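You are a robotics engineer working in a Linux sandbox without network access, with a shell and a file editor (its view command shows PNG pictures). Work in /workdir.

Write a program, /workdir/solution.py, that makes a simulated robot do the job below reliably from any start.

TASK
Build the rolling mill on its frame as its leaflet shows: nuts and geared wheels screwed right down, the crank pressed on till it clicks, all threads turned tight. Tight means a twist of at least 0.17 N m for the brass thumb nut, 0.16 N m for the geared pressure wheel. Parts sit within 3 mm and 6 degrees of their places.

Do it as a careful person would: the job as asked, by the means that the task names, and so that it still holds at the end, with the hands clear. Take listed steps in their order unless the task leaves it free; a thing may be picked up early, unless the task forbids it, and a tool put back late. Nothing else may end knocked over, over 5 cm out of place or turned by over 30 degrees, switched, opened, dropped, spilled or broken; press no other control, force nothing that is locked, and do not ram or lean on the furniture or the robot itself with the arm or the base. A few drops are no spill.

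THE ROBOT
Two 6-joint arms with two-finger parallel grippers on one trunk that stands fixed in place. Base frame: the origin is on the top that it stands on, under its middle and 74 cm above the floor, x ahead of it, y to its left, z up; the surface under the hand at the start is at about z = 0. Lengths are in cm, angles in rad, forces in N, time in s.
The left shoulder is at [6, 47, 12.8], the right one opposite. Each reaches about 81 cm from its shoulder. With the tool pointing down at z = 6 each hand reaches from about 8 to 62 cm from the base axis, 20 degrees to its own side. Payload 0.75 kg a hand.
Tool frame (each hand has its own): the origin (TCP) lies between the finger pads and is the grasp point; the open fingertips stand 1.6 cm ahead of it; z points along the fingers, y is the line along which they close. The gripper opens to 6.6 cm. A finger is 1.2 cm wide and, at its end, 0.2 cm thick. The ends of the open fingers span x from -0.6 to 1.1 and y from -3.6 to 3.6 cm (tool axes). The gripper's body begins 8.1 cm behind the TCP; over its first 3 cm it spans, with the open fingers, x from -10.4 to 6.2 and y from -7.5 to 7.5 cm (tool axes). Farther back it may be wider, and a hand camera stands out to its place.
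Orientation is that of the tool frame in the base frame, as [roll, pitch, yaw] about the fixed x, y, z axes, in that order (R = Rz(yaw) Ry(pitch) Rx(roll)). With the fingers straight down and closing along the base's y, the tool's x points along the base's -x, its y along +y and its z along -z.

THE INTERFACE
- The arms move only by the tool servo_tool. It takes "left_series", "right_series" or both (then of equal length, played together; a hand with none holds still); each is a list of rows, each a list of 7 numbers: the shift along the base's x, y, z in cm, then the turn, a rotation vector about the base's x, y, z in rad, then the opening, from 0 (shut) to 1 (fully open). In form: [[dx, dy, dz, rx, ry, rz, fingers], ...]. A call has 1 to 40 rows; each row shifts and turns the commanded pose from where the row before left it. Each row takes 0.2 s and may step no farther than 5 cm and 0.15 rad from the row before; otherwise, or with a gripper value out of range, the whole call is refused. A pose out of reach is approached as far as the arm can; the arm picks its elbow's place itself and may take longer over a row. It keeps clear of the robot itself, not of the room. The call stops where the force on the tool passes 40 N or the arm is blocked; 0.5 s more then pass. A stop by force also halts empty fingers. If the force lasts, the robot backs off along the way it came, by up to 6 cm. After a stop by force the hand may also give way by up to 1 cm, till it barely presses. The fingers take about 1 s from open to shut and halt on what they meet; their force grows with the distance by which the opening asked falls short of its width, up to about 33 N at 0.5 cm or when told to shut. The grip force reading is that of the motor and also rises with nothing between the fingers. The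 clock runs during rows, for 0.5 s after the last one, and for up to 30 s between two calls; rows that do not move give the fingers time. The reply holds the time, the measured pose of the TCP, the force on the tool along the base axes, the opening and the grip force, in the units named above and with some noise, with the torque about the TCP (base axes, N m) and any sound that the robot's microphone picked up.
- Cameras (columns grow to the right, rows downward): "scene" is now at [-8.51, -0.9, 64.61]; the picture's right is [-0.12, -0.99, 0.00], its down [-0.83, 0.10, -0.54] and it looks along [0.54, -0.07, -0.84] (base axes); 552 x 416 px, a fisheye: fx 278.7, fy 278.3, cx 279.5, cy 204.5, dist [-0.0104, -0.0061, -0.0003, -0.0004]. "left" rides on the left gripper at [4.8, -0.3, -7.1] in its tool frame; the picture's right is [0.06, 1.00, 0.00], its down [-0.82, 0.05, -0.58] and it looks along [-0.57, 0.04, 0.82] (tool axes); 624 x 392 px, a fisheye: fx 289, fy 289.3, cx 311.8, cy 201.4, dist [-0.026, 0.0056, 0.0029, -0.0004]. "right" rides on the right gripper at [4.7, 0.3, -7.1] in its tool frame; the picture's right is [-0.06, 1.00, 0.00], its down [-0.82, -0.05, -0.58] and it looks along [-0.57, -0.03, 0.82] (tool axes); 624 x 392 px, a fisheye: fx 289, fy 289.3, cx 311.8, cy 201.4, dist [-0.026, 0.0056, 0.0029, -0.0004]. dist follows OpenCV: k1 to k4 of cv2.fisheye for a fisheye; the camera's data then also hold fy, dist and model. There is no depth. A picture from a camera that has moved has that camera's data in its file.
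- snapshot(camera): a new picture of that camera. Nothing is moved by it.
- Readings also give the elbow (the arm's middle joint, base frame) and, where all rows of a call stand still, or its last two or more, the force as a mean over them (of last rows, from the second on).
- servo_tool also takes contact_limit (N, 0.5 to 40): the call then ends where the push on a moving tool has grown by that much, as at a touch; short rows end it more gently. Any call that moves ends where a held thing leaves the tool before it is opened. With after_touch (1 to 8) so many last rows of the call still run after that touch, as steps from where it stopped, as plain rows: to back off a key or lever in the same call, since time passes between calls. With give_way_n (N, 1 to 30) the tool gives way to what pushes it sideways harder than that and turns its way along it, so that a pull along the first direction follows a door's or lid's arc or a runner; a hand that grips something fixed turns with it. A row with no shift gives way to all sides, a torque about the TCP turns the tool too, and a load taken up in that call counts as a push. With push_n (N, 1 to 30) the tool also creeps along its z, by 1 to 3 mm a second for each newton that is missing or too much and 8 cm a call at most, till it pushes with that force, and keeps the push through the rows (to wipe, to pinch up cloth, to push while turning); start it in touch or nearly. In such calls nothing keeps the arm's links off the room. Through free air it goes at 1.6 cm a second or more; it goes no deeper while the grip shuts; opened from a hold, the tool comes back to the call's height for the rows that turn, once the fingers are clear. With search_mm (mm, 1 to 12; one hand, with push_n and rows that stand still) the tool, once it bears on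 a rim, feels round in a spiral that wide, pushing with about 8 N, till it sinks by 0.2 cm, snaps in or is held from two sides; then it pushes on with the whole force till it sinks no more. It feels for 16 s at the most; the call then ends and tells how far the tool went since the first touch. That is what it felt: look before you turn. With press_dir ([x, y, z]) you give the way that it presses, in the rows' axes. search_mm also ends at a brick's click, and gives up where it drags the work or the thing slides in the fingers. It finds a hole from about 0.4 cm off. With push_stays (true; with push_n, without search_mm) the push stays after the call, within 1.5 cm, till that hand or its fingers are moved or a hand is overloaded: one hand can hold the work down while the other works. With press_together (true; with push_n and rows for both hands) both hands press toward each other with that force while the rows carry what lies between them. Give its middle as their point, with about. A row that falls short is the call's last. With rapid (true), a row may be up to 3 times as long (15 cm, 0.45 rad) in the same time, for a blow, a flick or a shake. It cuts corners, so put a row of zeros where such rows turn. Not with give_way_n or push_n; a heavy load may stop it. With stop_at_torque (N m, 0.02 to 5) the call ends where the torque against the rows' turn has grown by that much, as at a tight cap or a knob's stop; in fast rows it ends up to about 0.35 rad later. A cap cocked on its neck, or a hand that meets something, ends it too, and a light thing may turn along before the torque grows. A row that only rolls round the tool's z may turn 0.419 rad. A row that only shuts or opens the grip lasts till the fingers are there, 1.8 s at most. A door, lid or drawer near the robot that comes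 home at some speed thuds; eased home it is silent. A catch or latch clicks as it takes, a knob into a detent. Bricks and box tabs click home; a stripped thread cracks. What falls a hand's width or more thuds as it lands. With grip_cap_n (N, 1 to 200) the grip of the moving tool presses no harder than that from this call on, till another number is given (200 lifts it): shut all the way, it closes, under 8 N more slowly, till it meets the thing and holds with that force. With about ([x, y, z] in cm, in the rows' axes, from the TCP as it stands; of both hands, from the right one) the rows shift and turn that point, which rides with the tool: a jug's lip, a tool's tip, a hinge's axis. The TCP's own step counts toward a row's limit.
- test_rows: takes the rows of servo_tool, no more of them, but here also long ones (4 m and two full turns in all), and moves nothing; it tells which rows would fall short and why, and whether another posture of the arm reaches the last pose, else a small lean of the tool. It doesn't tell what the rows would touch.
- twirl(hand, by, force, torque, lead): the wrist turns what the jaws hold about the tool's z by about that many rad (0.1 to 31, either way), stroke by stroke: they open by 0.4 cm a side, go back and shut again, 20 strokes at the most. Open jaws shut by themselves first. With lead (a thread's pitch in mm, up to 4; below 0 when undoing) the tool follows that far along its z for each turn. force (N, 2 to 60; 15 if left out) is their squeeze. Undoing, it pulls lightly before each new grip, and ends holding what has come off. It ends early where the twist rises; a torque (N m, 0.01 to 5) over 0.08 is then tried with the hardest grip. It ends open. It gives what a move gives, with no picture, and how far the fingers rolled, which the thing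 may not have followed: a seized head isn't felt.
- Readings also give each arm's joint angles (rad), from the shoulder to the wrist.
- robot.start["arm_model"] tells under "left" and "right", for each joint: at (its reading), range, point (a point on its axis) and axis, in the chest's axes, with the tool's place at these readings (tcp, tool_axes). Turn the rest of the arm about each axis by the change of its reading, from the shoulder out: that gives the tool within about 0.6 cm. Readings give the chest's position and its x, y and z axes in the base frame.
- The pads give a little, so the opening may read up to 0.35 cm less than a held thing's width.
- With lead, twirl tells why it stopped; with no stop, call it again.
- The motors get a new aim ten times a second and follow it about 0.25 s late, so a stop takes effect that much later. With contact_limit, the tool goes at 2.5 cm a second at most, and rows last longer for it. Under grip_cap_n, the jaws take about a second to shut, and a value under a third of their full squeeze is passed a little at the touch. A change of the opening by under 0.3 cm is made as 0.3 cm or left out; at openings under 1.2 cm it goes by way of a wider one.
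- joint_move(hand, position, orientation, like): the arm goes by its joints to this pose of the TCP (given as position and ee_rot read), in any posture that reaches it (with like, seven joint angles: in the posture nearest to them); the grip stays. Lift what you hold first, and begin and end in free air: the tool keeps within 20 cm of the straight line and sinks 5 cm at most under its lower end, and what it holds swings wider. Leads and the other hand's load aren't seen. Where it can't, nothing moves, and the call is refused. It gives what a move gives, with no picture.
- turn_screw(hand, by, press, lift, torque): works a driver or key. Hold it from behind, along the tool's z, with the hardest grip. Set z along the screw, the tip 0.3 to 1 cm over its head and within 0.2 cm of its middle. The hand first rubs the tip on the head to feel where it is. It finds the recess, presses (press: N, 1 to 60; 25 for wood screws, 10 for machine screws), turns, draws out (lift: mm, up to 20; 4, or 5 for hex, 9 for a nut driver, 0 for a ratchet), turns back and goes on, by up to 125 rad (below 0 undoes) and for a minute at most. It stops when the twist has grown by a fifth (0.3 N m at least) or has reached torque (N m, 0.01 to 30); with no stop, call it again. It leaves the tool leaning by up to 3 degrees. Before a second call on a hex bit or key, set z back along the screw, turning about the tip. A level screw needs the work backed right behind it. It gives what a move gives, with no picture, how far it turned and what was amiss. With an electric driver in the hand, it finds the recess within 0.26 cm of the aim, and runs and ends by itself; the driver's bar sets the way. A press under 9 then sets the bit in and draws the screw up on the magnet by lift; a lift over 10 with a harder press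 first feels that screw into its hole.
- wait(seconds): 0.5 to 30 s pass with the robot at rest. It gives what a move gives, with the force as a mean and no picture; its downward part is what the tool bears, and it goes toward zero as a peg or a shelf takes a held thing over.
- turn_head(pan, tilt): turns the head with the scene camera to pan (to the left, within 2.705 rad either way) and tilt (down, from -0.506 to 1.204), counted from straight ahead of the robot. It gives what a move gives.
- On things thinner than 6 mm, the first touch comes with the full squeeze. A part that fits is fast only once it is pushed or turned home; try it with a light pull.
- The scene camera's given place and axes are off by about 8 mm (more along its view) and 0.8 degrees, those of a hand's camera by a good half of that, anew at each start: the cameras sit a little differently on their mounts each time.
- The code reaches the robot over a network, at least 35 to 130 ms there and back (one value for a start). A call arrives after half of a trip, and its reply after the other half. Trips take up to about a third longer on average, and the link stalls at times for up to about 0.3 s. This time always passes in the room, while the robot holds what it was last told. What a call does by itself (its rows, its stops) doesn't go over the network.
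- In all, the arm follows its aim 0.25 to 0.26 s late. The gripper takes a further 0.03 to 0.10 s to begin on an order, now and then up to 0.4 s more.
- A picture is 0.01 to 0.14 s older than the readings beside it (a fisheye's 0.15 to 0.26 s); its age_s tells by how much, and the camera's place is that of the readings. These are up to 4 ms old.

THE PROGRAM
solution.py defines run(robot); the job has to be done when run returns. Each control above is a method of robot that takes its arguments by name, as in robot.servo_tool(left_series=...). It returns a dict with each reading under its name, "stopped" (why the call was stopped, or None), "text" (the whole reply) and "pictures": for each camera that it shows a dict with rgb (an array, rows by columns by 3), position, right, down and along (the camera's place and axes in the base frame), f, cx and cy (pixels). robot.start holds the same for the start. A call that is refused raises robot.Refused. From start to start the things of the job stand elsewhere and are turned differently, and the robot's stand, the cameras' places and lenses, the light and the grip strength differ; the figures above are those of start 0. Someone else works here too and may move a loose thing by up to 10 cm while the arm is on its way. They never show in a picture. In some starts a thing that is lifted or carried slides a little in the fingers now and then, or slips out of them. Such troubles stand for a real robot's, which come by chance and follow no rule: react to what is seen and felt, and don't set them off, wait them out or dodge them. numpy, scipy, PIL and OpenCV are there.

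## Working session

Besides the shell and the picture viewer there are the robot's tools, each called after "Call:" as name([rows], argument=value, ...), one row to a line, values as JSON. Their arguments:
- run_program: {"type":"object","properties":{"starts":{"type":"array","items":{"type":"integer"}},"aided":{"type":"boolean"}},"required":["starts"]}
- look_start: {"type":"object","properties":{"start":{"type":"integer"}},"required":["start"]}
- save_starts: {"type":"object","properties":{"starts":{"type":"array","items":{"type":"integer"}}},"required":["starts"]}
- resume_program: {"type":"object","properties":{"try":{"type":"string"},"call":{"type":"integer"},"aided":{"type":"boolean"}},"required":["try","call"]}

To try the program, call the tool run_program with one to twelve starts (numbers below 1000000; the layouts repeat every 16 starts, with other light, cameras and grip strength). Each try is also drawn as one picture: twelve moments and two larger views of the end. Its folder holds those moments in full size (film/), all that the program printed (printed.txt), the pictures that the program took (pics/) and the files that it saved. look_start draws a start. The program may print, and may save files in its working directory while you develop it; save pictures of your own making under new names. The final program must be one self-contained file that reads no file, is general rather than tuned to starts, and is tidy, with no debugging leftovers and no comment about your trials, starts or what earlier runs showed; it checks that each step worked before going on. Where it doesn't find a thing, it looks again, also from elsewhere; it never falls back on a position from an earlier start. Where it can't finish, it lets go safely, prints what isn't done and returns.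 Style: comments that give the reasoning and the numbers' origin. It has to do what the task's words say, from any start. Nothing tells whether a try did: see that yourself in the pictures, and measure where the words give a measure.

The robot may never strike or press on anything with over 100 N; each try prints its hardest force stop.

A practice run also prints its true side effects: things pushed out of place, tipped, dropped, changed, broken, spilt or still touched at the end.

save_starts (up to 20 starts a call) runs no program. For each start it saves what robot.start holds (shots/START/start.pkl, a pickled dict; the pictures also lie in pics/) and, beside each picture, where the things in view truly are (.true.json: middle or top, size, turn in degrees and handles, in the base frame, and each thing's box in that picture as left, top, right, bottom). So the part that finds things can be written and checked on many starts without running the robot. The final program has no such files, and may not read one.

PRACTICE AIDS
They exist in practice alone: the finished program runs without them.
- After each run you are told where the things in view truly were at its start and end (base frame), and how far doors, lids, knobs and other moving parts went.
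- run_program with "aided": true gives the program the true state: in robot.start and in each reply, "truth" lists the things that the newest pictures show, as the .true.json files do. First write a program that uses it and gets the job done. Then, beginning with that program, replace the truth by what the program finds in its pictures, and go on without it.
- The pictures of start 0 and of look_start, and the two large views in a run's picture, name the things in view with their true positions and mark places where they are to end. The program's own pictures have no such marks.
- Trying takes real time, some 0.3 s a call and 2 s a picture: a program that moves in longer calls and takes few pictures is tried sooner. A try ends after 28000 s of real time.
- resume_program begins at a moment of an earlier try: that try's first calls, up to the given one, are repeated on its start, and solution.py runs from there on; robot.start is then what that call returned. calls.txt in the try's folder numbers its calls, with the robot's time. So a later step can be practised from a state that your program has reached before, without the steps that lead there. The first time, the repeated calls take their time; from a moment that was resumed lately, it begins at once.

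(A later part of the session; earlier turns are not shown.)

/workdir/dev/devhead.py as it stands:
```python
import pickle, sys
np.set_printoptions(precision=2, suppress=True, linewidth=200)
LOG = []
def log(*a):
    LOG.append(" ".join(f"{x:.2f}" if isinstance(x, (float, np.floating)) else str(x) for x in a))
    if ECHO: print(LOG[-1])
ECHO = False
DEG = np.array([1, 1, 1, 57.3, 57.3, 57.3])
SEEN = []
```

```bash
cd /workdir/dev && ls -la . src && wc -l src/*.py && cat src/a_geom.py
```

```text
.:
total 911464
drwxr-xr-x 3 agent agent      4096 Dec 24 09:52 .
drwxr-xr-x 7 agent agent      4096 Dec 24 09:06 ..
-rw-r--r-- 1 agent agent      6923 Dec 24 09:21 ba.py
-rw-r--r-- 1 agent agent 220946995 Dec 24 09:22 ba5.pkl
-rw-r--r-- 1 agent agent 220945573 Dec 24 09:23 ba5b.pkl
-rw-r--r-- 1 agent agent 220947895 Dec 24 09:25 ba5c.pkl
-rw-r--r-- 1 agent agent      1405 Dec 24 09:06 base0.py
-rw-r--r-- 1 agent agent       845 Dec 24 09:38 build.py
-rw-r--r-- 1 agent agent       298 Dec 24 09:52 devhead.py
-rw-r--r-- 1 agent agent      2337 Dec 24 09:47 dv.py
-rw-r--r-- 1 agent agent      1256 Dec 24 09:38 fake.py
-rw-r--r-- 1 agent agent      2714 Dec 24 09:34 frames.pkl
-rw-r--r-- 1 agent agent      1206 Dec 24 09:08 kin0.py
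-rw-r--r-- 1 agent agent       758 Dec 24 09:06 lay.py
-rw-r--r-- 1 agent agent       647 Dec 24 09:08 mos.py
-rw-r--r-- 1 agent agent      3882 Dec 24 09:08 photo_base.py
-rw-r--r-- 1 agent agent      4904 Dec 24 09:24 pm.py
-rw-r--r-- 1 agent agent      1430 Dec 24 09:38 rec.py
-rw-r--r-- 1 agent agent    192979 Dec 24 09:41 sag.pkl
-rw-r--r-- 1 agent agent       435 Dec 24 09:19 show.py
drwxr-xr-x 2 agent agent      4096 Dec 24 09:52 src
-rw-r--r-- 1 agent agent 270105377 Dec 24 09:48 sv.pkl
-rw-r--r-- 1 agent agent      1192 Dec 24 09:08 t1.py
-rw-r--r-- 1 agent agent       767 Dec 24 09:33 t10.py
-rw-r--r-- 1 agent agent       829 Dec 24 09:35 t11.py
-rw-r--r-- 1 agent agent       612 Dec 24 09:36 t12.py
-rw-r--r-- 1 agent agent       772 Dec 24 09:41 t13.py
-rw-r--r-- 1 agent agent      3106 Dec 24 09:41 t14.py
-rw-r--r-- 1 agent agent       418 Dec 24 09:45 t15.py
-rw-r--r-- 1 agent agent      1082 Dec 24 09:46 t16.py
-rw-r--r-- 1 agent agent       695 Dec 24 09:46 t17.py
-rw-r--r-- 1 agent agent      1667 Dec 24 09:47 t18.py
-rw-r--r-- 1 agent agent      1083 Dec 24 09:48 t19.py
-rw-r--r-- 1 agent agent      2707 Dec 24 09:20 t2.py
-rw-r--r-- 1 agent agent       533 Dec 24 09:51 t20.py
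-rw-r--r-- 1 agent agent       640 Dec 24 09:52 t21.py
-rw-r--r-- 1 agent agent      1385 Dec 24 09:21 t3.py
-rw-r--r-- 1 agent agent      1124 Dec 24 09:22 t4.py
-rw-r--r-- 1 agent agent       766 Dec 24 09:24 t5.py
-rw-r--r-- 1 agent agent      1994 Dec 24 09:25 t6.py
-rw-r--r-- 1 agent agent      3519 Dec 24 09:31 t7.py
-rw-r--r-- 1 agent agent      1381 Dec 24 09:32 t8.py
-rw-r--r-- 1 agent agent      1787 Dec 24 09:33 t9.py
-rw-r--r-- 1 agent agent      2318 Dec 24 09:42 x_fine.py
-rw-r--r-- 1 agent agent      3077 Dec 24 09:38 x_survey.py
-rw-r--r-- 1 agent agent       531 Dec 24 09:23 zoom.py

src:
total 88
drwxr-xr-x 2 agent agent  4096 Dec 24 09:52 .
drwxr-xr-x 3 agent agent  4096 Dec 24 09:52 ..
-rw-r--r-- 1 agent agent  6870 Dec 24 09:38 a_geom.py
-rw-r--r-- 1 agent agent  9852 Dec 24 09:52 b_shape.py
-rw-r--r-- 1 agent agent  8564 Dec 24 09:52 c_models.py
-rw-r--r-- 1 agent agent 19128 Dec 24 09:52 d_fit.py
-rw-r--r-- 1 agent agent 13017 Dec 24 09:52 e_arm.py
-rw-r--r-- 1 agent agent 10997 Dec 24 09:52 f_cell.py
  202 src/a_geom.py
  207 src/b_shape.py
  161 src/c_models.py
  355 src/d_fit.py
  221 src/e_arm.py
  198 src/f_cell.py
 1344 total
import copy
import functools
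import itertools
import math
import time

import cv2
import numpy as np
from scipy.spatial.transform import Rotation

# ------------------------------------------------------------------------------------------------
# Geometry.  Lengths are in cm, poses are 4 x 4 matrices, and angles written out are in degrees.
# ------------------------------------------------------------------------------------------------
EX, EY, EZ = np.eye(3)


def vec(*a):
    return np.array(a, float)


def norm(v):
    return float(np.linalg.norm(v))


def unit(v):
    return np.asarray(v, float) / max(norm(v), 1e-12)


def wrap(deg, period=360.0):
    return (deg + period / 2) % period - period / 2


def exp_rot(w):
    return cv2.Rodrigues(np.asarray(w, float))[0]


def log_rot(R):
    return Rotation.from_matrix(R[:3, :3]).as_rotvec()


def pose(p=(0, 0, 0), R=None):
    T = np.eye(4)
    T[:3, 3] = p
    if R is not None:
        T[:3, :3] = R[:3, :3]
    return T


def shift(x=0.0, y=0.0, z=0.0):
    return pose((x, y, z))


def turn(axis, deg):
    return pose(R=exp_rot(unit(axis) * math.radians(deg)))


def flat(x, y, yaw, z=0.0):
    """An upright pose."""
    return shift(x, y, z) @ turn(EZ, yaw)


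def inv(T):
    return pose(-T[:3, :3].T @ T[:3, 3], T[:3, :3].T)


def apply(T, pts):
    return np.asarray(pts, float) @ T[:3, :3].T + T[:3, 3]


def yaw_of(T):
    return math.degrees(math.atan2(T[1, 0] - T[0, 1], T[0, 0] + T[1, 1]))


def tilt_of(T):
    return math.degrees(math.acos(np.clip(T[2, 2], -1, 1)))


def angle_between(A, B):
    return math.degrees(norm(log_rot(A[:3, :3] @ B[:3, :3].T)))


def twist(d):
    return pose(d[:3], exp_rot(d[3:]))


def untwist(T):
    return np.concatenate([T[:3, 3], log_rot(T)])


def adjoint(T):
    """Takes a small twist in the axes of T to the same twist in the axes that T is given in."""
    R = T[:3, :3]
    return np.block([[R, np.cross(T[:3, 3], R.T).T], [0 * R, R]])


def doubt(*errors):
    """The covariance of a pose with these standard errors: three in cm, three in degrees."""
    return np.diag(np.concatenate([errors[:3], np.radians(errors[3:])]) ** 2)


def blend(A, B, s):
    R = exp_rot(s * log_rot(B[:3, :3] @ A[:3, :3].T)) @ A[:3, :3]
    return pose(A[:3, 3] + s * (B[:3, 3] - A[:3, 3]), R)


DOWN = pose(R=np.diag([-1.0, 1.0, -1.0]))   # fingers down, closing along y, camera on the -x side


class Camera:
    """A fisheye picture with its lens and its pose T (columns: right, down, along, position)."""

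    def __init__(self, picture):
        self.rgb = np.ascontiguousarray(picture["rgb"])
        self.h, self.w = self.rgb.shape[:2]
        self.f = vec(picture["f"], picture.get("fy", picture["f"]))
        self.c = vec(picture["cx"], picture["cy"])
        self.k = np.array(picture["dist"], float)
        u, _, vt = np.linalg.svd(np.array([picture["right"], picture["down"], picture["along"]]).T)
        self.T = pose(picture["position"], u @ vt)

    def _bend(self, theta):
        t, k = theta * theta, self.k
        return 1 + t * (k[0] + t * (k[1] + t * (k[2] + t * k[3])))

    def to_pixels(self, pc):
        """Pixels of points given in the camera's axes."""
        r = np.hypot(pc[..., 0], pc[..., 1]) + 1e-9
        theta = np.arctan2(r, pc[..., 2])
        return pc[..., :2] * (theta * self._bend(np.minimum(theta, 1.5)) / r)[..., None] * self.f + self.c

    def project(self, pts):
        return self.to_pixels((np.asarray(pts, float) - self.T[:3, 3]) @ self.T[:3, :3])

    def rays(self, uv):
        """Unit rays through pixels, in the camera's axes."""
        m = (np.asarray(uv, float) - self.c) / self.f
        d = np.hypot(m[..., 0], m[..., 1]) + 1e-9
        theta = d
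        for _ in range(5):
            theta = d / self._bend(theta)
        return np.concatenate([m * (np.sin(theta) / d)[..., None], np.cos(theta)[..., None]], -1)

    def on_plane(self, uv, z=0.0):
        """Where the rays through pixels meet the level plane at height z."""
        d = self.rays(uv) @ self.T[:3, :3].T
        return self.T[:3, 3] + d * ((z - self.T[2, 3]) / np.minimum(d[..., 2], -1e-3))[..., None]


# ------------------------------------------------------------------------------------------------
# Arm kinematics.  The link lengths are those of robot.start["arm_model"] with all joints at zero.
# ------------------------------------------------------------------------------------------------
SHOULDER = {"left": vec(6, 47, 12.8), "right": vec(6, -47, 12.8)}
ROLL_JOINTS = (0, 3, 5)                      # waist, forearm and hand; the other three bend
ROLL_SIGN = {"left": -1.0, "right": 1.0}     # the left arm's roll joints count the other way
UPPER_ARM, FOREARM, HAND = vec(5.955, 0, 30.0), 30.0, 19.98
JOINT_MIN = vec(-3.054, -1.815, 0.035, -3.054, -1.833, -3.054)
JOINT_MAX = vec(3.054, 1.222, 3.107, 3.054, 2.199, 3.054)


def link_poses(side, q):
    """The pose of each of the six joints, and last that of the tool, for one or many postures."""
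    q, T, out = np.asarray(q, float), np.eye(4), []
    for j, step in enumerate((SHOULDER[side], 0 * EZ, UPPER_ARM, FOREARM * EZ, 0 * EZ, 0 * EZ)):
        a, b, angle = (0, 1, ROLL_SIGN[side] * q[..., j]) if j in ROLL_JOINTS else (2, 0, q[..., j])
        L = np.tile(pose(step), q.shape[:-1] + (1, 1))
        L[..., a, a] = L[..., b, b] = np.cos(angle)
        L[..., b, a], L[..., a, b] = np.sin(angle), -np.sin(angle)
        T = T @ L
        out.append(T)
    return out + [T @ shift(z=HAND)]


def forward(side, q):
    return link_poses(side, q)[-1]


def jacobian(side, q, about):
    """The shift (cm) and turn (rad) of the pose `about`, in its axes, for each rad of each joint."""
    links = inv(about) @ np.array(link_poses(side, q)[:6])
    axes = np.array([ROLL_SIGN[side] * L[:3, 2] if j in ROLL_JOINTS else L[:3, 1] for j, L in enumerate(links)])
    return np.vstack([np.cross(links[:, :3, 3], axes).T, axes.T])


def inverse(side, T):
    """Joint angles for a tool pose, elbow up and wrist bent down; None if it is out of reach."""
    s = ROLL_SIGN[side]
    w = T[:3, 3] - HAND * T[:3, 2] - SHOULDER[side]
    upper, lean = math.hypot(UPPER_ARM[0], UPPER_ARM[2]), math.atan2(UPPER_ARM[0], UPPER_ARM[2])
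    cos_bend = (w @ w - upper ** 2 - FOREARM ** 2) / (2 * upper * FOREARM)
    if abs(cos_bend) >= 1:
        return None
    bend, bearing = math.acos(cos_bend), math.atan2(w[1], w[0])
    q1 = (math.atan2(math.hypot(w[0], w[1]), w[2]) - lean
          - math.atan2(FOREARM * math.sin(bend), upper + FOREARM * cos_bend))
    q2 = bend + lean
    W = (exp_rot(EZ * bearing) @ exp_rot(EY * (q1 + q2))).T @ T[:3, :3]
    return vec(s * bearing, q1, q2, s * math.atan2(W[1, 2], W[0, 2]),
               math.acos(np.clip(W[2, 2], -1, 1)), s * math.atan2(W[2, 1], -W[2, 0]))



exec(open('/workdir/dev/devhead.py').read()); ECHO = True  # DEVHEAD
```

```bash
cd /workdir/dev && cat src/b_shape.py src/c_models.py
```

```text
from a_geom import *  # DEV
# ------------------------------------------------------------------------------------------------
# Shapes: every thing is a union of prisms, from which its visible edges and faces are worked out.
# ------------------------------------------------------------------------------------------------
class Prism:
    """A polygon (anticlockwise, with clockwise holes) drawn out from z0 to z1, placed at T."""

    def __init__(self, loops, z0, z1, paint, T=None):
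        self.loops = [np.array(loop, float) for loop in loops]
        self.paint, self.T = paint, np.eye(4) if T is None else T
        self.back = inv(self.T)
        self.a = np.vstack(self.loops)
        self.b = np.vstack([np.roll(loop, -1, 0) for loop in self.loops])
        self.lo, self.hi = np.append(self.a.min(0), z0), np.append(self.a.max(0), z1)
        self.is_box = len(self.a) == 4 and np.allclose(np.prod(self.b - self.a, 1), 0)
        radii = np.hypot(*(self.loops[0] - self.loops[0].mean(0)).T)
        self.is_round = len(radii) > 4 and radii.min() > 0.85 * radii.max()

    def _covers(self, p):
        x, y, a, b = p[:, :1], p[:, 1:2], self.a, self.b
        run = (b[:, 0] - a[:, 0]) / (b[:, 1] - a[:, 1] + 1e-12)
        return (((a[:, 1] > y) != (b[:, 1] > y)) & (x < a[:, 0] + (y - a[:, 1]) * run)).sum(1) % 2 == 1

    def holds(self, pts):
        p = apply(self.back, pts)
        inside = ((p > self.lo) & (p < self.hi)).all(1)
        if not self.is_box and inside.any():
            inside[inside] = self._covers(p[inside])
        return inside

    def hides(self, pts, eye):
        """Which of the lines from pts to the eye pass through the prism."""
        p = apply(self.back, pts)
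        d = apply(self.back, eye) - p + 1e-9
        t_lo, t_hi = (self.lo - p) / d, (self.hi - p) / d
        t0 = np.maximum(np.minimum(t_lo, t_hi).max(1), 0)
        t1 = np.minimum(np.maximum(t_lo, t_hi).min(1), 1)
        hit = t0 < t1
        if not self.is_box and hit.any():
            s = p[hit, :2] + d[hit, :2] * t0[hit, None]
            r = d[hit, :2] * (t1 - t0)[hit, None]
            e, wx, wy = self.b - self.a, self.a[:, 0] - s[:, :1], self.a[:, 1] - s[:, 1:]
            det = r[:, :1] * e[:, 1] - r[:, 1:] * e[:, 0] + 1e-15
            u, v = (wx * e[:, 1] - wy * e[:, 0]) / det, (wx * r[:, 1:] - wy * r[:, :1]) / det
            hit[hit] = ((u >= 0) & (u <= 1) & (v >= 0) & (v <= 1)).any(1) | self._covers(s)
        return hit

    def edges(self, gap):
        """Points along the edges, as rows of (point, tangent, one face's normal, the other's)."""
        rows, (z0, z1) = [], (self.lo[2], self.hi[2])
        for loop in self.loops:
            side = np.roll(loop, -1, 0) - loop
            length = np.hypot(*side.T)
            along = np.column_stack([side / length[:, None], 0 * length])
            out, ends = np.cross(along, EZ), np.cumsum(length)
            for s in spread(0, ends[-1], gap):
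                i = int(np.searchsorted(ends, s))
                xy = loop[i] + along[i, :2] * (s - ends[i] + length[i])
                rows += [((*xy, z0), along[i], out[i], -EZ), ((*xy, z1), along[i], out[i], EZ)]
            for i, xy in enumerate(loop if len(loop) < 40 else []):     # a gear's teeth blur together
                rows += [((*xy, z), EZ, out[i - 1], out[i]) for z in spread(z0, z1, gap)]
        rows = np.array(rows) @ self.T[:3, :3].T
        rows[:, 0] += self.T[:3, 3]
        return rows

    def skin(self, gap):
        """Points over the faces, as rows of (point, normal)."""
        grid = np.array([(x, y) for x in spread(self.lo[0], self.hi[0], gap)
                         for y in spread(self.lo[1], self.hi[1], gap)])
        rows = [((*xy, z), n) for xy in grid[self._covers(grid)]
                for z, n in ((self.lo[2], -EZ), (self.hi[2], EZ))]
        length = np.hypot(*(self.b - self.a).T)
        ends = np.cumsum(length)
        for s in spread(0, ends[-1], gap):
            i = int(np.searchsorted(ends, s))
            t = (self.b[i] - self.a[i]) / length[i]
            rows += [((*(self.b[i] - t * (ends[i] - s)), z), (t[1], -t[0], 0))
                     for z in spread(self.lo[2], self.hi[2], gap)]
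        rows = np.array(rows) @ self.T[:3, :3].T
        rows[:, 0] += self.T[:3, 3]
        return rows


def spread(a, b, gap):
    n = max(1, round((b - a) / gap))
    return a + (np.arange(n) + 0.5) * (b - a) / n


def rect(x0, x1, y0, y1):
    (x0, x1), (y0, y1) = sorted((x0, x1)), sorted((y0, y1))
    return [(x0, y0), (x1, y0), (x1, y1), (x0, y1)]


def arc(r, x, y, a0, a1, n):
    return [(x + r * math.cos(a), y + r * math.sin(a)) for a in np.radians(np.linspace(a0, a1, n))]


def ring(r, x=0.0, y=0.0):
    return arc(r, x, y, 0, 360, 25 if r > 0.5 else 17)[:-1]


def hole(r, x=0.0, y=0.0):
    return ring(r, x, y)[::-1]


def box(x0, x1, y0, y1, z0, z1, paint):
    return Prism([rect(x0, x1, y0, y1)], z0, z1, paint)


def rod(r, z0, z1, paint, x=0.0, y=0.0, T=None):
    return Prism([ring(r, x, y)], z0, z1, paint, T)


class Shape:
    """A union of prisms. Those in `vague` hide things and have a colour, but no edge to go by."""

    def __init__(self, prisms, vague=(), gap=0.12):
        self.prisms = [*prisms, *vague]
        p, t, n1, n2 = np.vstack([q.edges(gap) for q in prisms]).transpose(1, 0, 2)
        smooth = (n1 * n2).sum(1) > 0.85
        # Of the four quarters round an edge, one is filled at a ridge and three in a groove; two
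        # make a flat seam and four lie inside, and neither of those shows.
        signs = np.array([(1, 1), (1, -1), (-1, 1), (-1, -1)])
        filled = np.array([self.holds(p + 0.011 * a * n1 + 0.012 * b * n2) for a, b in signs]).T
        keep = np.where(smooth, ~filled[:, 0], filled.sum(1) % 2 == 1)
        free = signs[np.argmin(filled, 1)]
        n1, n2 = n1 * free[:, :1], n2 * free[:, 1:]
        self.p, self.t, self.n1, self.n2, self.smooth = (a[keep] for a in (p, t, n1, n2, smooth))
        skins = [q.skin(3 * gap) for q in self.prisms]
        paint = np.concatenate([[q.paint] * len(s) for q, s in zip(self.prisms, skins)])
        p, n = np.vstack(skins).transpose(1, 0, 2)
        keep = ~self.holds(p + 0.02 * n)
        self.skin, self.skin_normal, self.skin_paint = p[keep], n[keep], paint[keep]
        self.lo, self.hi = self.skin.min(0), self.skin.max(0)
        self.core = max(self.prisms, key=lambda q: np.prod(q.hi - q.lo))
        self.middle, self.radius = (self.lo + self.hi) / 2, norm(self.hi - self.lo) / 2

    def holds(self, pts):
        return np.any([q.holds(pts) for q in self.prisms], 0)

    def hides(self, pts, eye):
        d = pts - eye
        s = np.clip(d @ (self.middle - eye) / (d * d).sum(1), 0, 1)
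        near = np.flatnonzero(np.linalg.norm(eye + s[:, None] * d - self.middle, axis=1) < self.radius)
        hidden = np.zeros(len(pts), bool)
        for q in self.prisms:
            if len(near):
                hit = q.hides(pts[near], eye)
                hidden[near[hit]] = True
                near = near[~hit]
        return hidden

    def seen_edges(self, eye):
        """Points and tangents of the edges seen from the eye, and which of them are outline."""
        to_eye = eye - self.p
        f1, f2 = (to_eye * self.n1).sum(1) > 0, (to_eye * self.n2).sum(1) > 0
        i = np.flatnonzero(np.where(self.smooth, f1 != f2, f1 | f2))
        i = i[~self.hides(self.p[i] + 0.015 * (self.n1[i] + self.n2[i]), eye)]
        return self.p[i], self.t[i], (f1 != f2)[i]

    def seen_skin(self, eye):
        """Points and paints of the faces seen from the eye."""
        to_eye = eye - self.skin
        i = np.flatnonzero((to_eye * self.skin_normal).sum(1) > 0.2 * np.linalg.norm(to_eye, axis=1))
        i = i[~self.hides(self.skin[i] + 0.03 * self.skin_normal[i], eye)]
        return self.skin[i], self.skin_paint[i]


def hidden_by(others, pts, eye):
    """Which points are hidden by any of the (shape, pose) pairs."""
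    hidden = np.zeros(len(pts), bool)
    for shape, X in others:
        back = inv(X)
        hidden |= shape.hides(apply(back, pts), apply(back, eye))
    return hidden


class Room:
    """What a hand must keep clear of: the bench, and the boxes or cylinders round some prisms."""

    FAR = 3.0       # gaps wider than this are not told apart

    def __init__(self, placed):
        prisms = [(q, X @ q.T @ pose((q.lo + q.hi) / 2)) for group, X in placed for q in group]
        self.T = np.array([T for _, T in prisms])
        self.half = np.array([(q.hi - q.lo) / 2 for q, _ in prisms])
        self.is_round = np.array([q.is_round for q, _ in prisms])
        extent = np.einsum("mij,mj->mi", np.abs(self.T[:, :3, :3]), self.half) + self.FAR
        self.lo, self.hi = self.T[:, :3, 3] - extent, self.T[:, :3, 3] + extent

    def gaps(self, pts, radii=0.0):
        """How far balls of those radii round the points are from everything."""
        p, r = pts.reshape(-1, 3), np.broadcast_to(radii, pts.shape[:-1]).ravel()
        gap, lo, hi = np.minimum(p[:, 2] - r, self.FAR), p - r[:, None], p + r[:, None]
        near = np.flatnonzero(((hi.max(0) > self.lo) & (lo.min(0) < self.hi)).all(1))
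        i, m = np.nonzero((lo[:, 2:] < self.hi[near, 2]) & (lo[:, 1:2] < self.hi[near, 1])
                          & (hi[:, 1:2] > self.lo[near, 1]) & (lo[:, :1] < self.hi[near, 0])
                          & (hi[:, :1] > self.lo[near, 0]))
        m = near[m]
        local = np.abs(np.einsum("nji,nj->ni", self.T[m, :3, :3], p[i] - self.T[m, :3, 3]))
        local[:, 0] = np.where(self.is_round[m], np.hypot(local[:, 0], local[:, 1]), local[:, 0])
        local[:, 1] *= ~self.is_round[m]
        out = local - self.half[m]
        np.minimum.at(gap, i, np.linalg.norm(np.maximum(out, 0), axis=1) + np.minimum(out.max(1), 0) - r[i])
        return gap.reshape(pts.shape[:-1])


from b_shape import *  # DEV
# ------------------------------------------------------------------------------------------------
# The kit, measured from close pictures to about 0.3 mm.  The mill's axes: origin on the bench
# midway between the four pillars, x from the feed guide's side to the back, y toward the gears.
# Each part is drawn as it sits in the mill, but for the crank, which is drawn lying flat.
# ------------------------------------------------------------------------------------------------
ALONG_Y = turn(EX, 90)      # for a prism whose outline is in x and z; its length runs along -y
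SIGNS = (1, -1)
PLATE_TOP, SEAT, PILLAR_TOP, STUD_TOP, POST_TOP, PIN_TOP = 1.17, 6.17, 14.8, 17.0, 4.82, 2.15
HOUSING_Y, STUD_X, POST_X, PIN_X, PIN_Y = 4.1, 2.7, -5.6, 1.5, 8.9


def frame_shape():
    parts = [box(-8.42, 5.4, -9.42, 10.72, 0, PLATE_TOP, "blue"),
             box(-2.81, 2.81, -3.3, 3.3, PLATE_TOP, 5.0, "blue"),
             box(POST_X - 0.6, POST_X + 0.6, -0.6, 0.6, PLATE_TOP, POST_TOP, "steel")]
    for s in SIGNS:
        parts += [box(-1.55, 1.55, s * 3.3, s * 4.89, PLATE_TOP, SEAT, "blue"),
                  rod(0.26, PLATE_TOP, PIN_TOP - 0.05, "steel", s * PIN_X, PIN_Y)]
        for u in SIGNS:     # long studs stand on one diagonal, short dowels on the other
            parts += [box(u * 1.55, u * 3.69, s * 3.3, s * 4.89, PLATE_TOP, PILLAR_TOP, "blue"),
                      rod(0.29, PILLAR_TOP, 16.94 if u != s else 15.34, "steel", u * STUD_X, s * HOUSING_Y),
                      rod(0.64, PLATE_TOP, 1.62, "steel", -1.4 + u * 5.6, 0.6 + s * 8.6)]
    return Shape(parts, gap=0.2)


def block_shape(paint, height, groove_below, groove_above):
    """A bearing block: a body with half-round grooves and four flanges that straddle the pillars."""
    outline = ([(-1.5, 0)] + (arc(0.85, 0, -0.03, 178, 2, 11) if groove_below else [])
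               + [(1.5, 0), (1.5, height)]
               + (arc(0.85, 0, height + 0.03, -2, -178, 11) if groove_above else []) + [(-1.5, height)])
    flanges = [box(u * 1.5, u * 1.985, s * 0.875, s * 1.155, 0, height, paint) for u in SIGNS for s in SIGNS]
    return Shape([Prism([outline], -1.155, 1.155, paint, ALONG_Y)] + flanges)


def roll_shape(gear_paint, with_stub):
    """A barrel with four wire grooves, its two journals, its gear and perhaps the crank's stub."""
    def piece(r, y0, y1, paint="steel"):
        return rod(r, -y1, -y0, paint, T=ALONG_Y)
    lands = [piece(1.74, *span) for span in ((-0.48, 2.78), (-1.1, -0.73), (-1.62, -1.3), (-2.15, -1.79), (-2.78, -2.27))]
    return Shape(lands + [piece(0.8, 2.78, 5.6), piece(0.8, -5.4, -2.78), piece(1.9, 5.6, 6.79, gear_paint)]
                 + [piece(0.58, -7.35, -5.4)] * with_stub, vague=[piece(1.68, -2.3, -0.4)])


def wheel_shape():
    tooth = ((2.53, -0.24, 0), (2.83, -0.11, 0), (2.83, 0.11, 0), (2.53, 0.24, 0))
    rim = np.vstack([apply(turn(EZ, 360 * k / 22), tooth)[:, :2] for k in range(22)])
    return Shape([rod(0.48, 0, 4.47, "steel"), rod(0.88, 5.86, 6.0, "black"), Prism([rim], 4.47, 5.86, "steel")])


def guard_shape():
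    foot = Prism([rect(-2.59, 2.59, -0.12, 2.3)] + [hole(0.34, s * PIN_X, 1.2) for s in SIGNS], 0, 0.47, "yellow")
    return Shape([foot, box(-2.59, 2.59, -0.4, -0.12, 0, 13.12, "yellow"),
                  box(-2.59, 2.59, -2.22, -0.12, 13.12, 13.39, "yellow")]
                 + [box(s * 2.31, s * 2.59, -2.22, -0.4, 0, 13.12, "yellow") for s in SIGNS], gap=0.15)


def guide_shape():
    return Shape([box(-1.6, 1.6, -2, 2, 0, 0.48, "steel"), box(-1.09, 1.09, -1.18, 1.18, 0.48, 8.62, "steel"),
                  box(-1.36, 3.48, -2.39, 2.39, 8.62, 8.96, "steel")]
                 + [box(-1.36, 2.79, s * 2.13, s * 2.39, 8.96, 9.54, "steel") for s in SIGNS], gap=0.15)


def bridge_shape():
    ends = [Prism([rect(-3.79, 3.79, s * 2.9, s * 5.3), hole(0.5, 0, s * HOUSING_Y)]
                  + [hole(0.33, u * STUD_X, s * HOUSING_Y) for u in SIGNS], 0.02, 1.17, "blue") for s in SIGNS]
    return Shape(ends + [box(-1.8, 1.8, -2.9, 2.9, 0.02, 1.17, "blue"), rod(0.38, 1.17, 4.7, "steel")])


def tee_shape():
    return Shape([rod(0.83, 0, 2.77, "brass"), rod(0.69, 4.18, 7.35, "brass"),
                  rod(0.52, -3.19, 3.19, "black", 0, 6.6, turn(EZ, 90) @ ALONG_Y)],
                 vague=[rod(1.42, 2.77, 4.18, "brass")])


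def crank_shape():
    return Shape([Prism([ring(1.18), hole(0.62)], 0, 2.0, "black"), box(0.88, 6.5, -0.79, 0.79, 0.12, 0.67, "black"),
                  rod(0.85, 0.67, 5.6, "red", 5.68, 0)])


def cradle_shape():
    """The rolls' wooden rest; their barrels lie at x = -3.3 and 3.3."""
    parts = [box(-6, 6, -4.75, 4.75, 0, 0.55, "wood")]
    for s in SIGNS:
        parts.append(box(-5.3, 5.3, s * 3.6, s * 4.75, 0.55, 2, "wood"))
        parts += [box(c + u * 0.9, c + u * 1.62, s * 3.6, s * 4.75, 2, 2.9, "wood") for c in (3.3, -3.3) for u in SIGNS]
    return Shape(parts, gap=0.25)


SHAPES = {
    "frame": frame_shape(),
    "saddle": block_shape("bronze", 2.28, False, True),
    "spacer": block_shape("white", 3.64, True, True),
    "shoe": block_shape("black", 2.27, True, False),
    "drive roll": roll_shape("brass", True),
    "top roll": roll_shape("black", False),
    "guard": guard_shape(),
    "guide": guide_shape(),
    "bridge": bridge_shape(),
    "nut": Shape([Prism([ring(1.135), hole(0.3)], 0.3, 1.4, "brass")]),
    "wheel": wheel_shape(),
    "tee": tee_shape(),
    "crank": crank_shape(),
    "cradle": cradle_shape(),
    "holder": Shape([Prism([rect(-2.7, 2.7, -9.5, 9.5), hole(0.55, 0, 7), hole(0.55, 0, -7)], 0, 2.78, "wood")], gap=0.25),
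}

IN_CRADLE = {"cradle": np.eye(4), "drive roll": shift(-3.3, 0, 2.74), "top roll": shift(3.3, 0, 2.74)}
SHAPES["rolls"] = Shape([Prism(q.loops, q.lo[2], q.hi[2], q.paint, X @ q.T)
                         for kind, X in IN_CRADLE.items() for q in SHAPES[kind].prisms], gap=0.25)
SHAPES["rolls"].core = next(q for q in SHAPES["rolls"].prisms if q.paint == "brass")
TURN_PERIOD = {"saddle": 180, "spacer": 180, "shoe": 180, "bridge": 180, "tee": 180, "cradle": 180, "holder": 180,
               "nut": 1, "wheel": 360 / 22}      # after what turn about its z a kind looks the same again

TIP, PAD_X, FULL_OPENING = 1.6, 0.33, 6.6     # the fingertips' middle lies at tool z = TIP, x = PAD_X


class Fingers:
    """Both fingers at a given opening, in the tool's axes: wedges, measured in the hand's picture."""

    def __init__(self, opening):
        self.half = opening / 2
        self.middle = vec(PAD_X, 0, TIP)

    def corner(self, s, back, outer, near):
        """A point on one of a finger's four long edges, `back` cm behind its tip."""
        return vec(0.825 + 0.197 * back if near else -0.163 - 0.362 * back,
                   s * (self.half + (0.177 + 0.446 * back if outer else 0.102 * back)), TIP - back)

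    def seen_edges(self, eye):
        p, t = [], []
        for s in SIGNS:
            for a, b, n in (((0.1, 0, 0), (7, 0, 0), 50), ((0.1, 1, 1), (5, 1, 1), 50), ((0, 0, 0), (0, 0, 1), 12)):
                a, b = self.corner(s, *a), self.corner(s, *b)
                p += [a + k * (b - a) for k in spread(0, 1, 1 / n)]
                t += [unit(b - a)] * n
        return np.array(p), np.array(t), np.ones(len(p), bool)

    def hull(self):
        """Points over the fingers, with their knuckles and the carriages behind those."""
        points = []
        for s, outer, back in itertools.product(SIGNS, (0, 1), (0, 0.9, 2, 3.2, 4.5, 5.8, 7.4, 9.6)):
            a, b = (self.corner(s, min(back, 6.6), outer, near) for near in (0, 1))
            points += [(x, a[1], TIP - back) for x in np.linspace(a[0], 2.8 if back > 5 else b[0], 2 + outer)]
        return np.array(points)

    def hides(self, pts, eye, margin=0.06):
        hidden = np.zeros(len(pts), bool)
        for s in SIGNS:
            flanks = [(0, -s, -0.102, self.half), (0, s, 0.446, -self.half - 0.177), (-1, 0, 0.362, -0.163)]
            wedge = flanks + [(1, 0, 0.197, -0.825), (0, 0, 1, 0), (0, 0, -1, -12)]
            knuckle = flanks + [(1, 0, 0, -2.9), (0, 0, 1, 5.3), (0.7, 0, 0.7, 2.3), (0, 0, -1, -12)]
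            for planes in (np.array(wedge), np.array(knuckle)):
                a = (pts - TIP * EZ) @ planes[:, :3].T + planes[:, 3] - margin
                b = (eye - TIP * EZ) @ planes[:, :3].T + planes[:, 3] - margin
                t = a / (a - b + 1e-12)
                enter = np.where(a > 0, np.where(b < 0, t, 2), 0).max(1)
                hidden |= enter < np.where((a <= 0) & (b > 0), t, 1).min(1)
        return hidden
```

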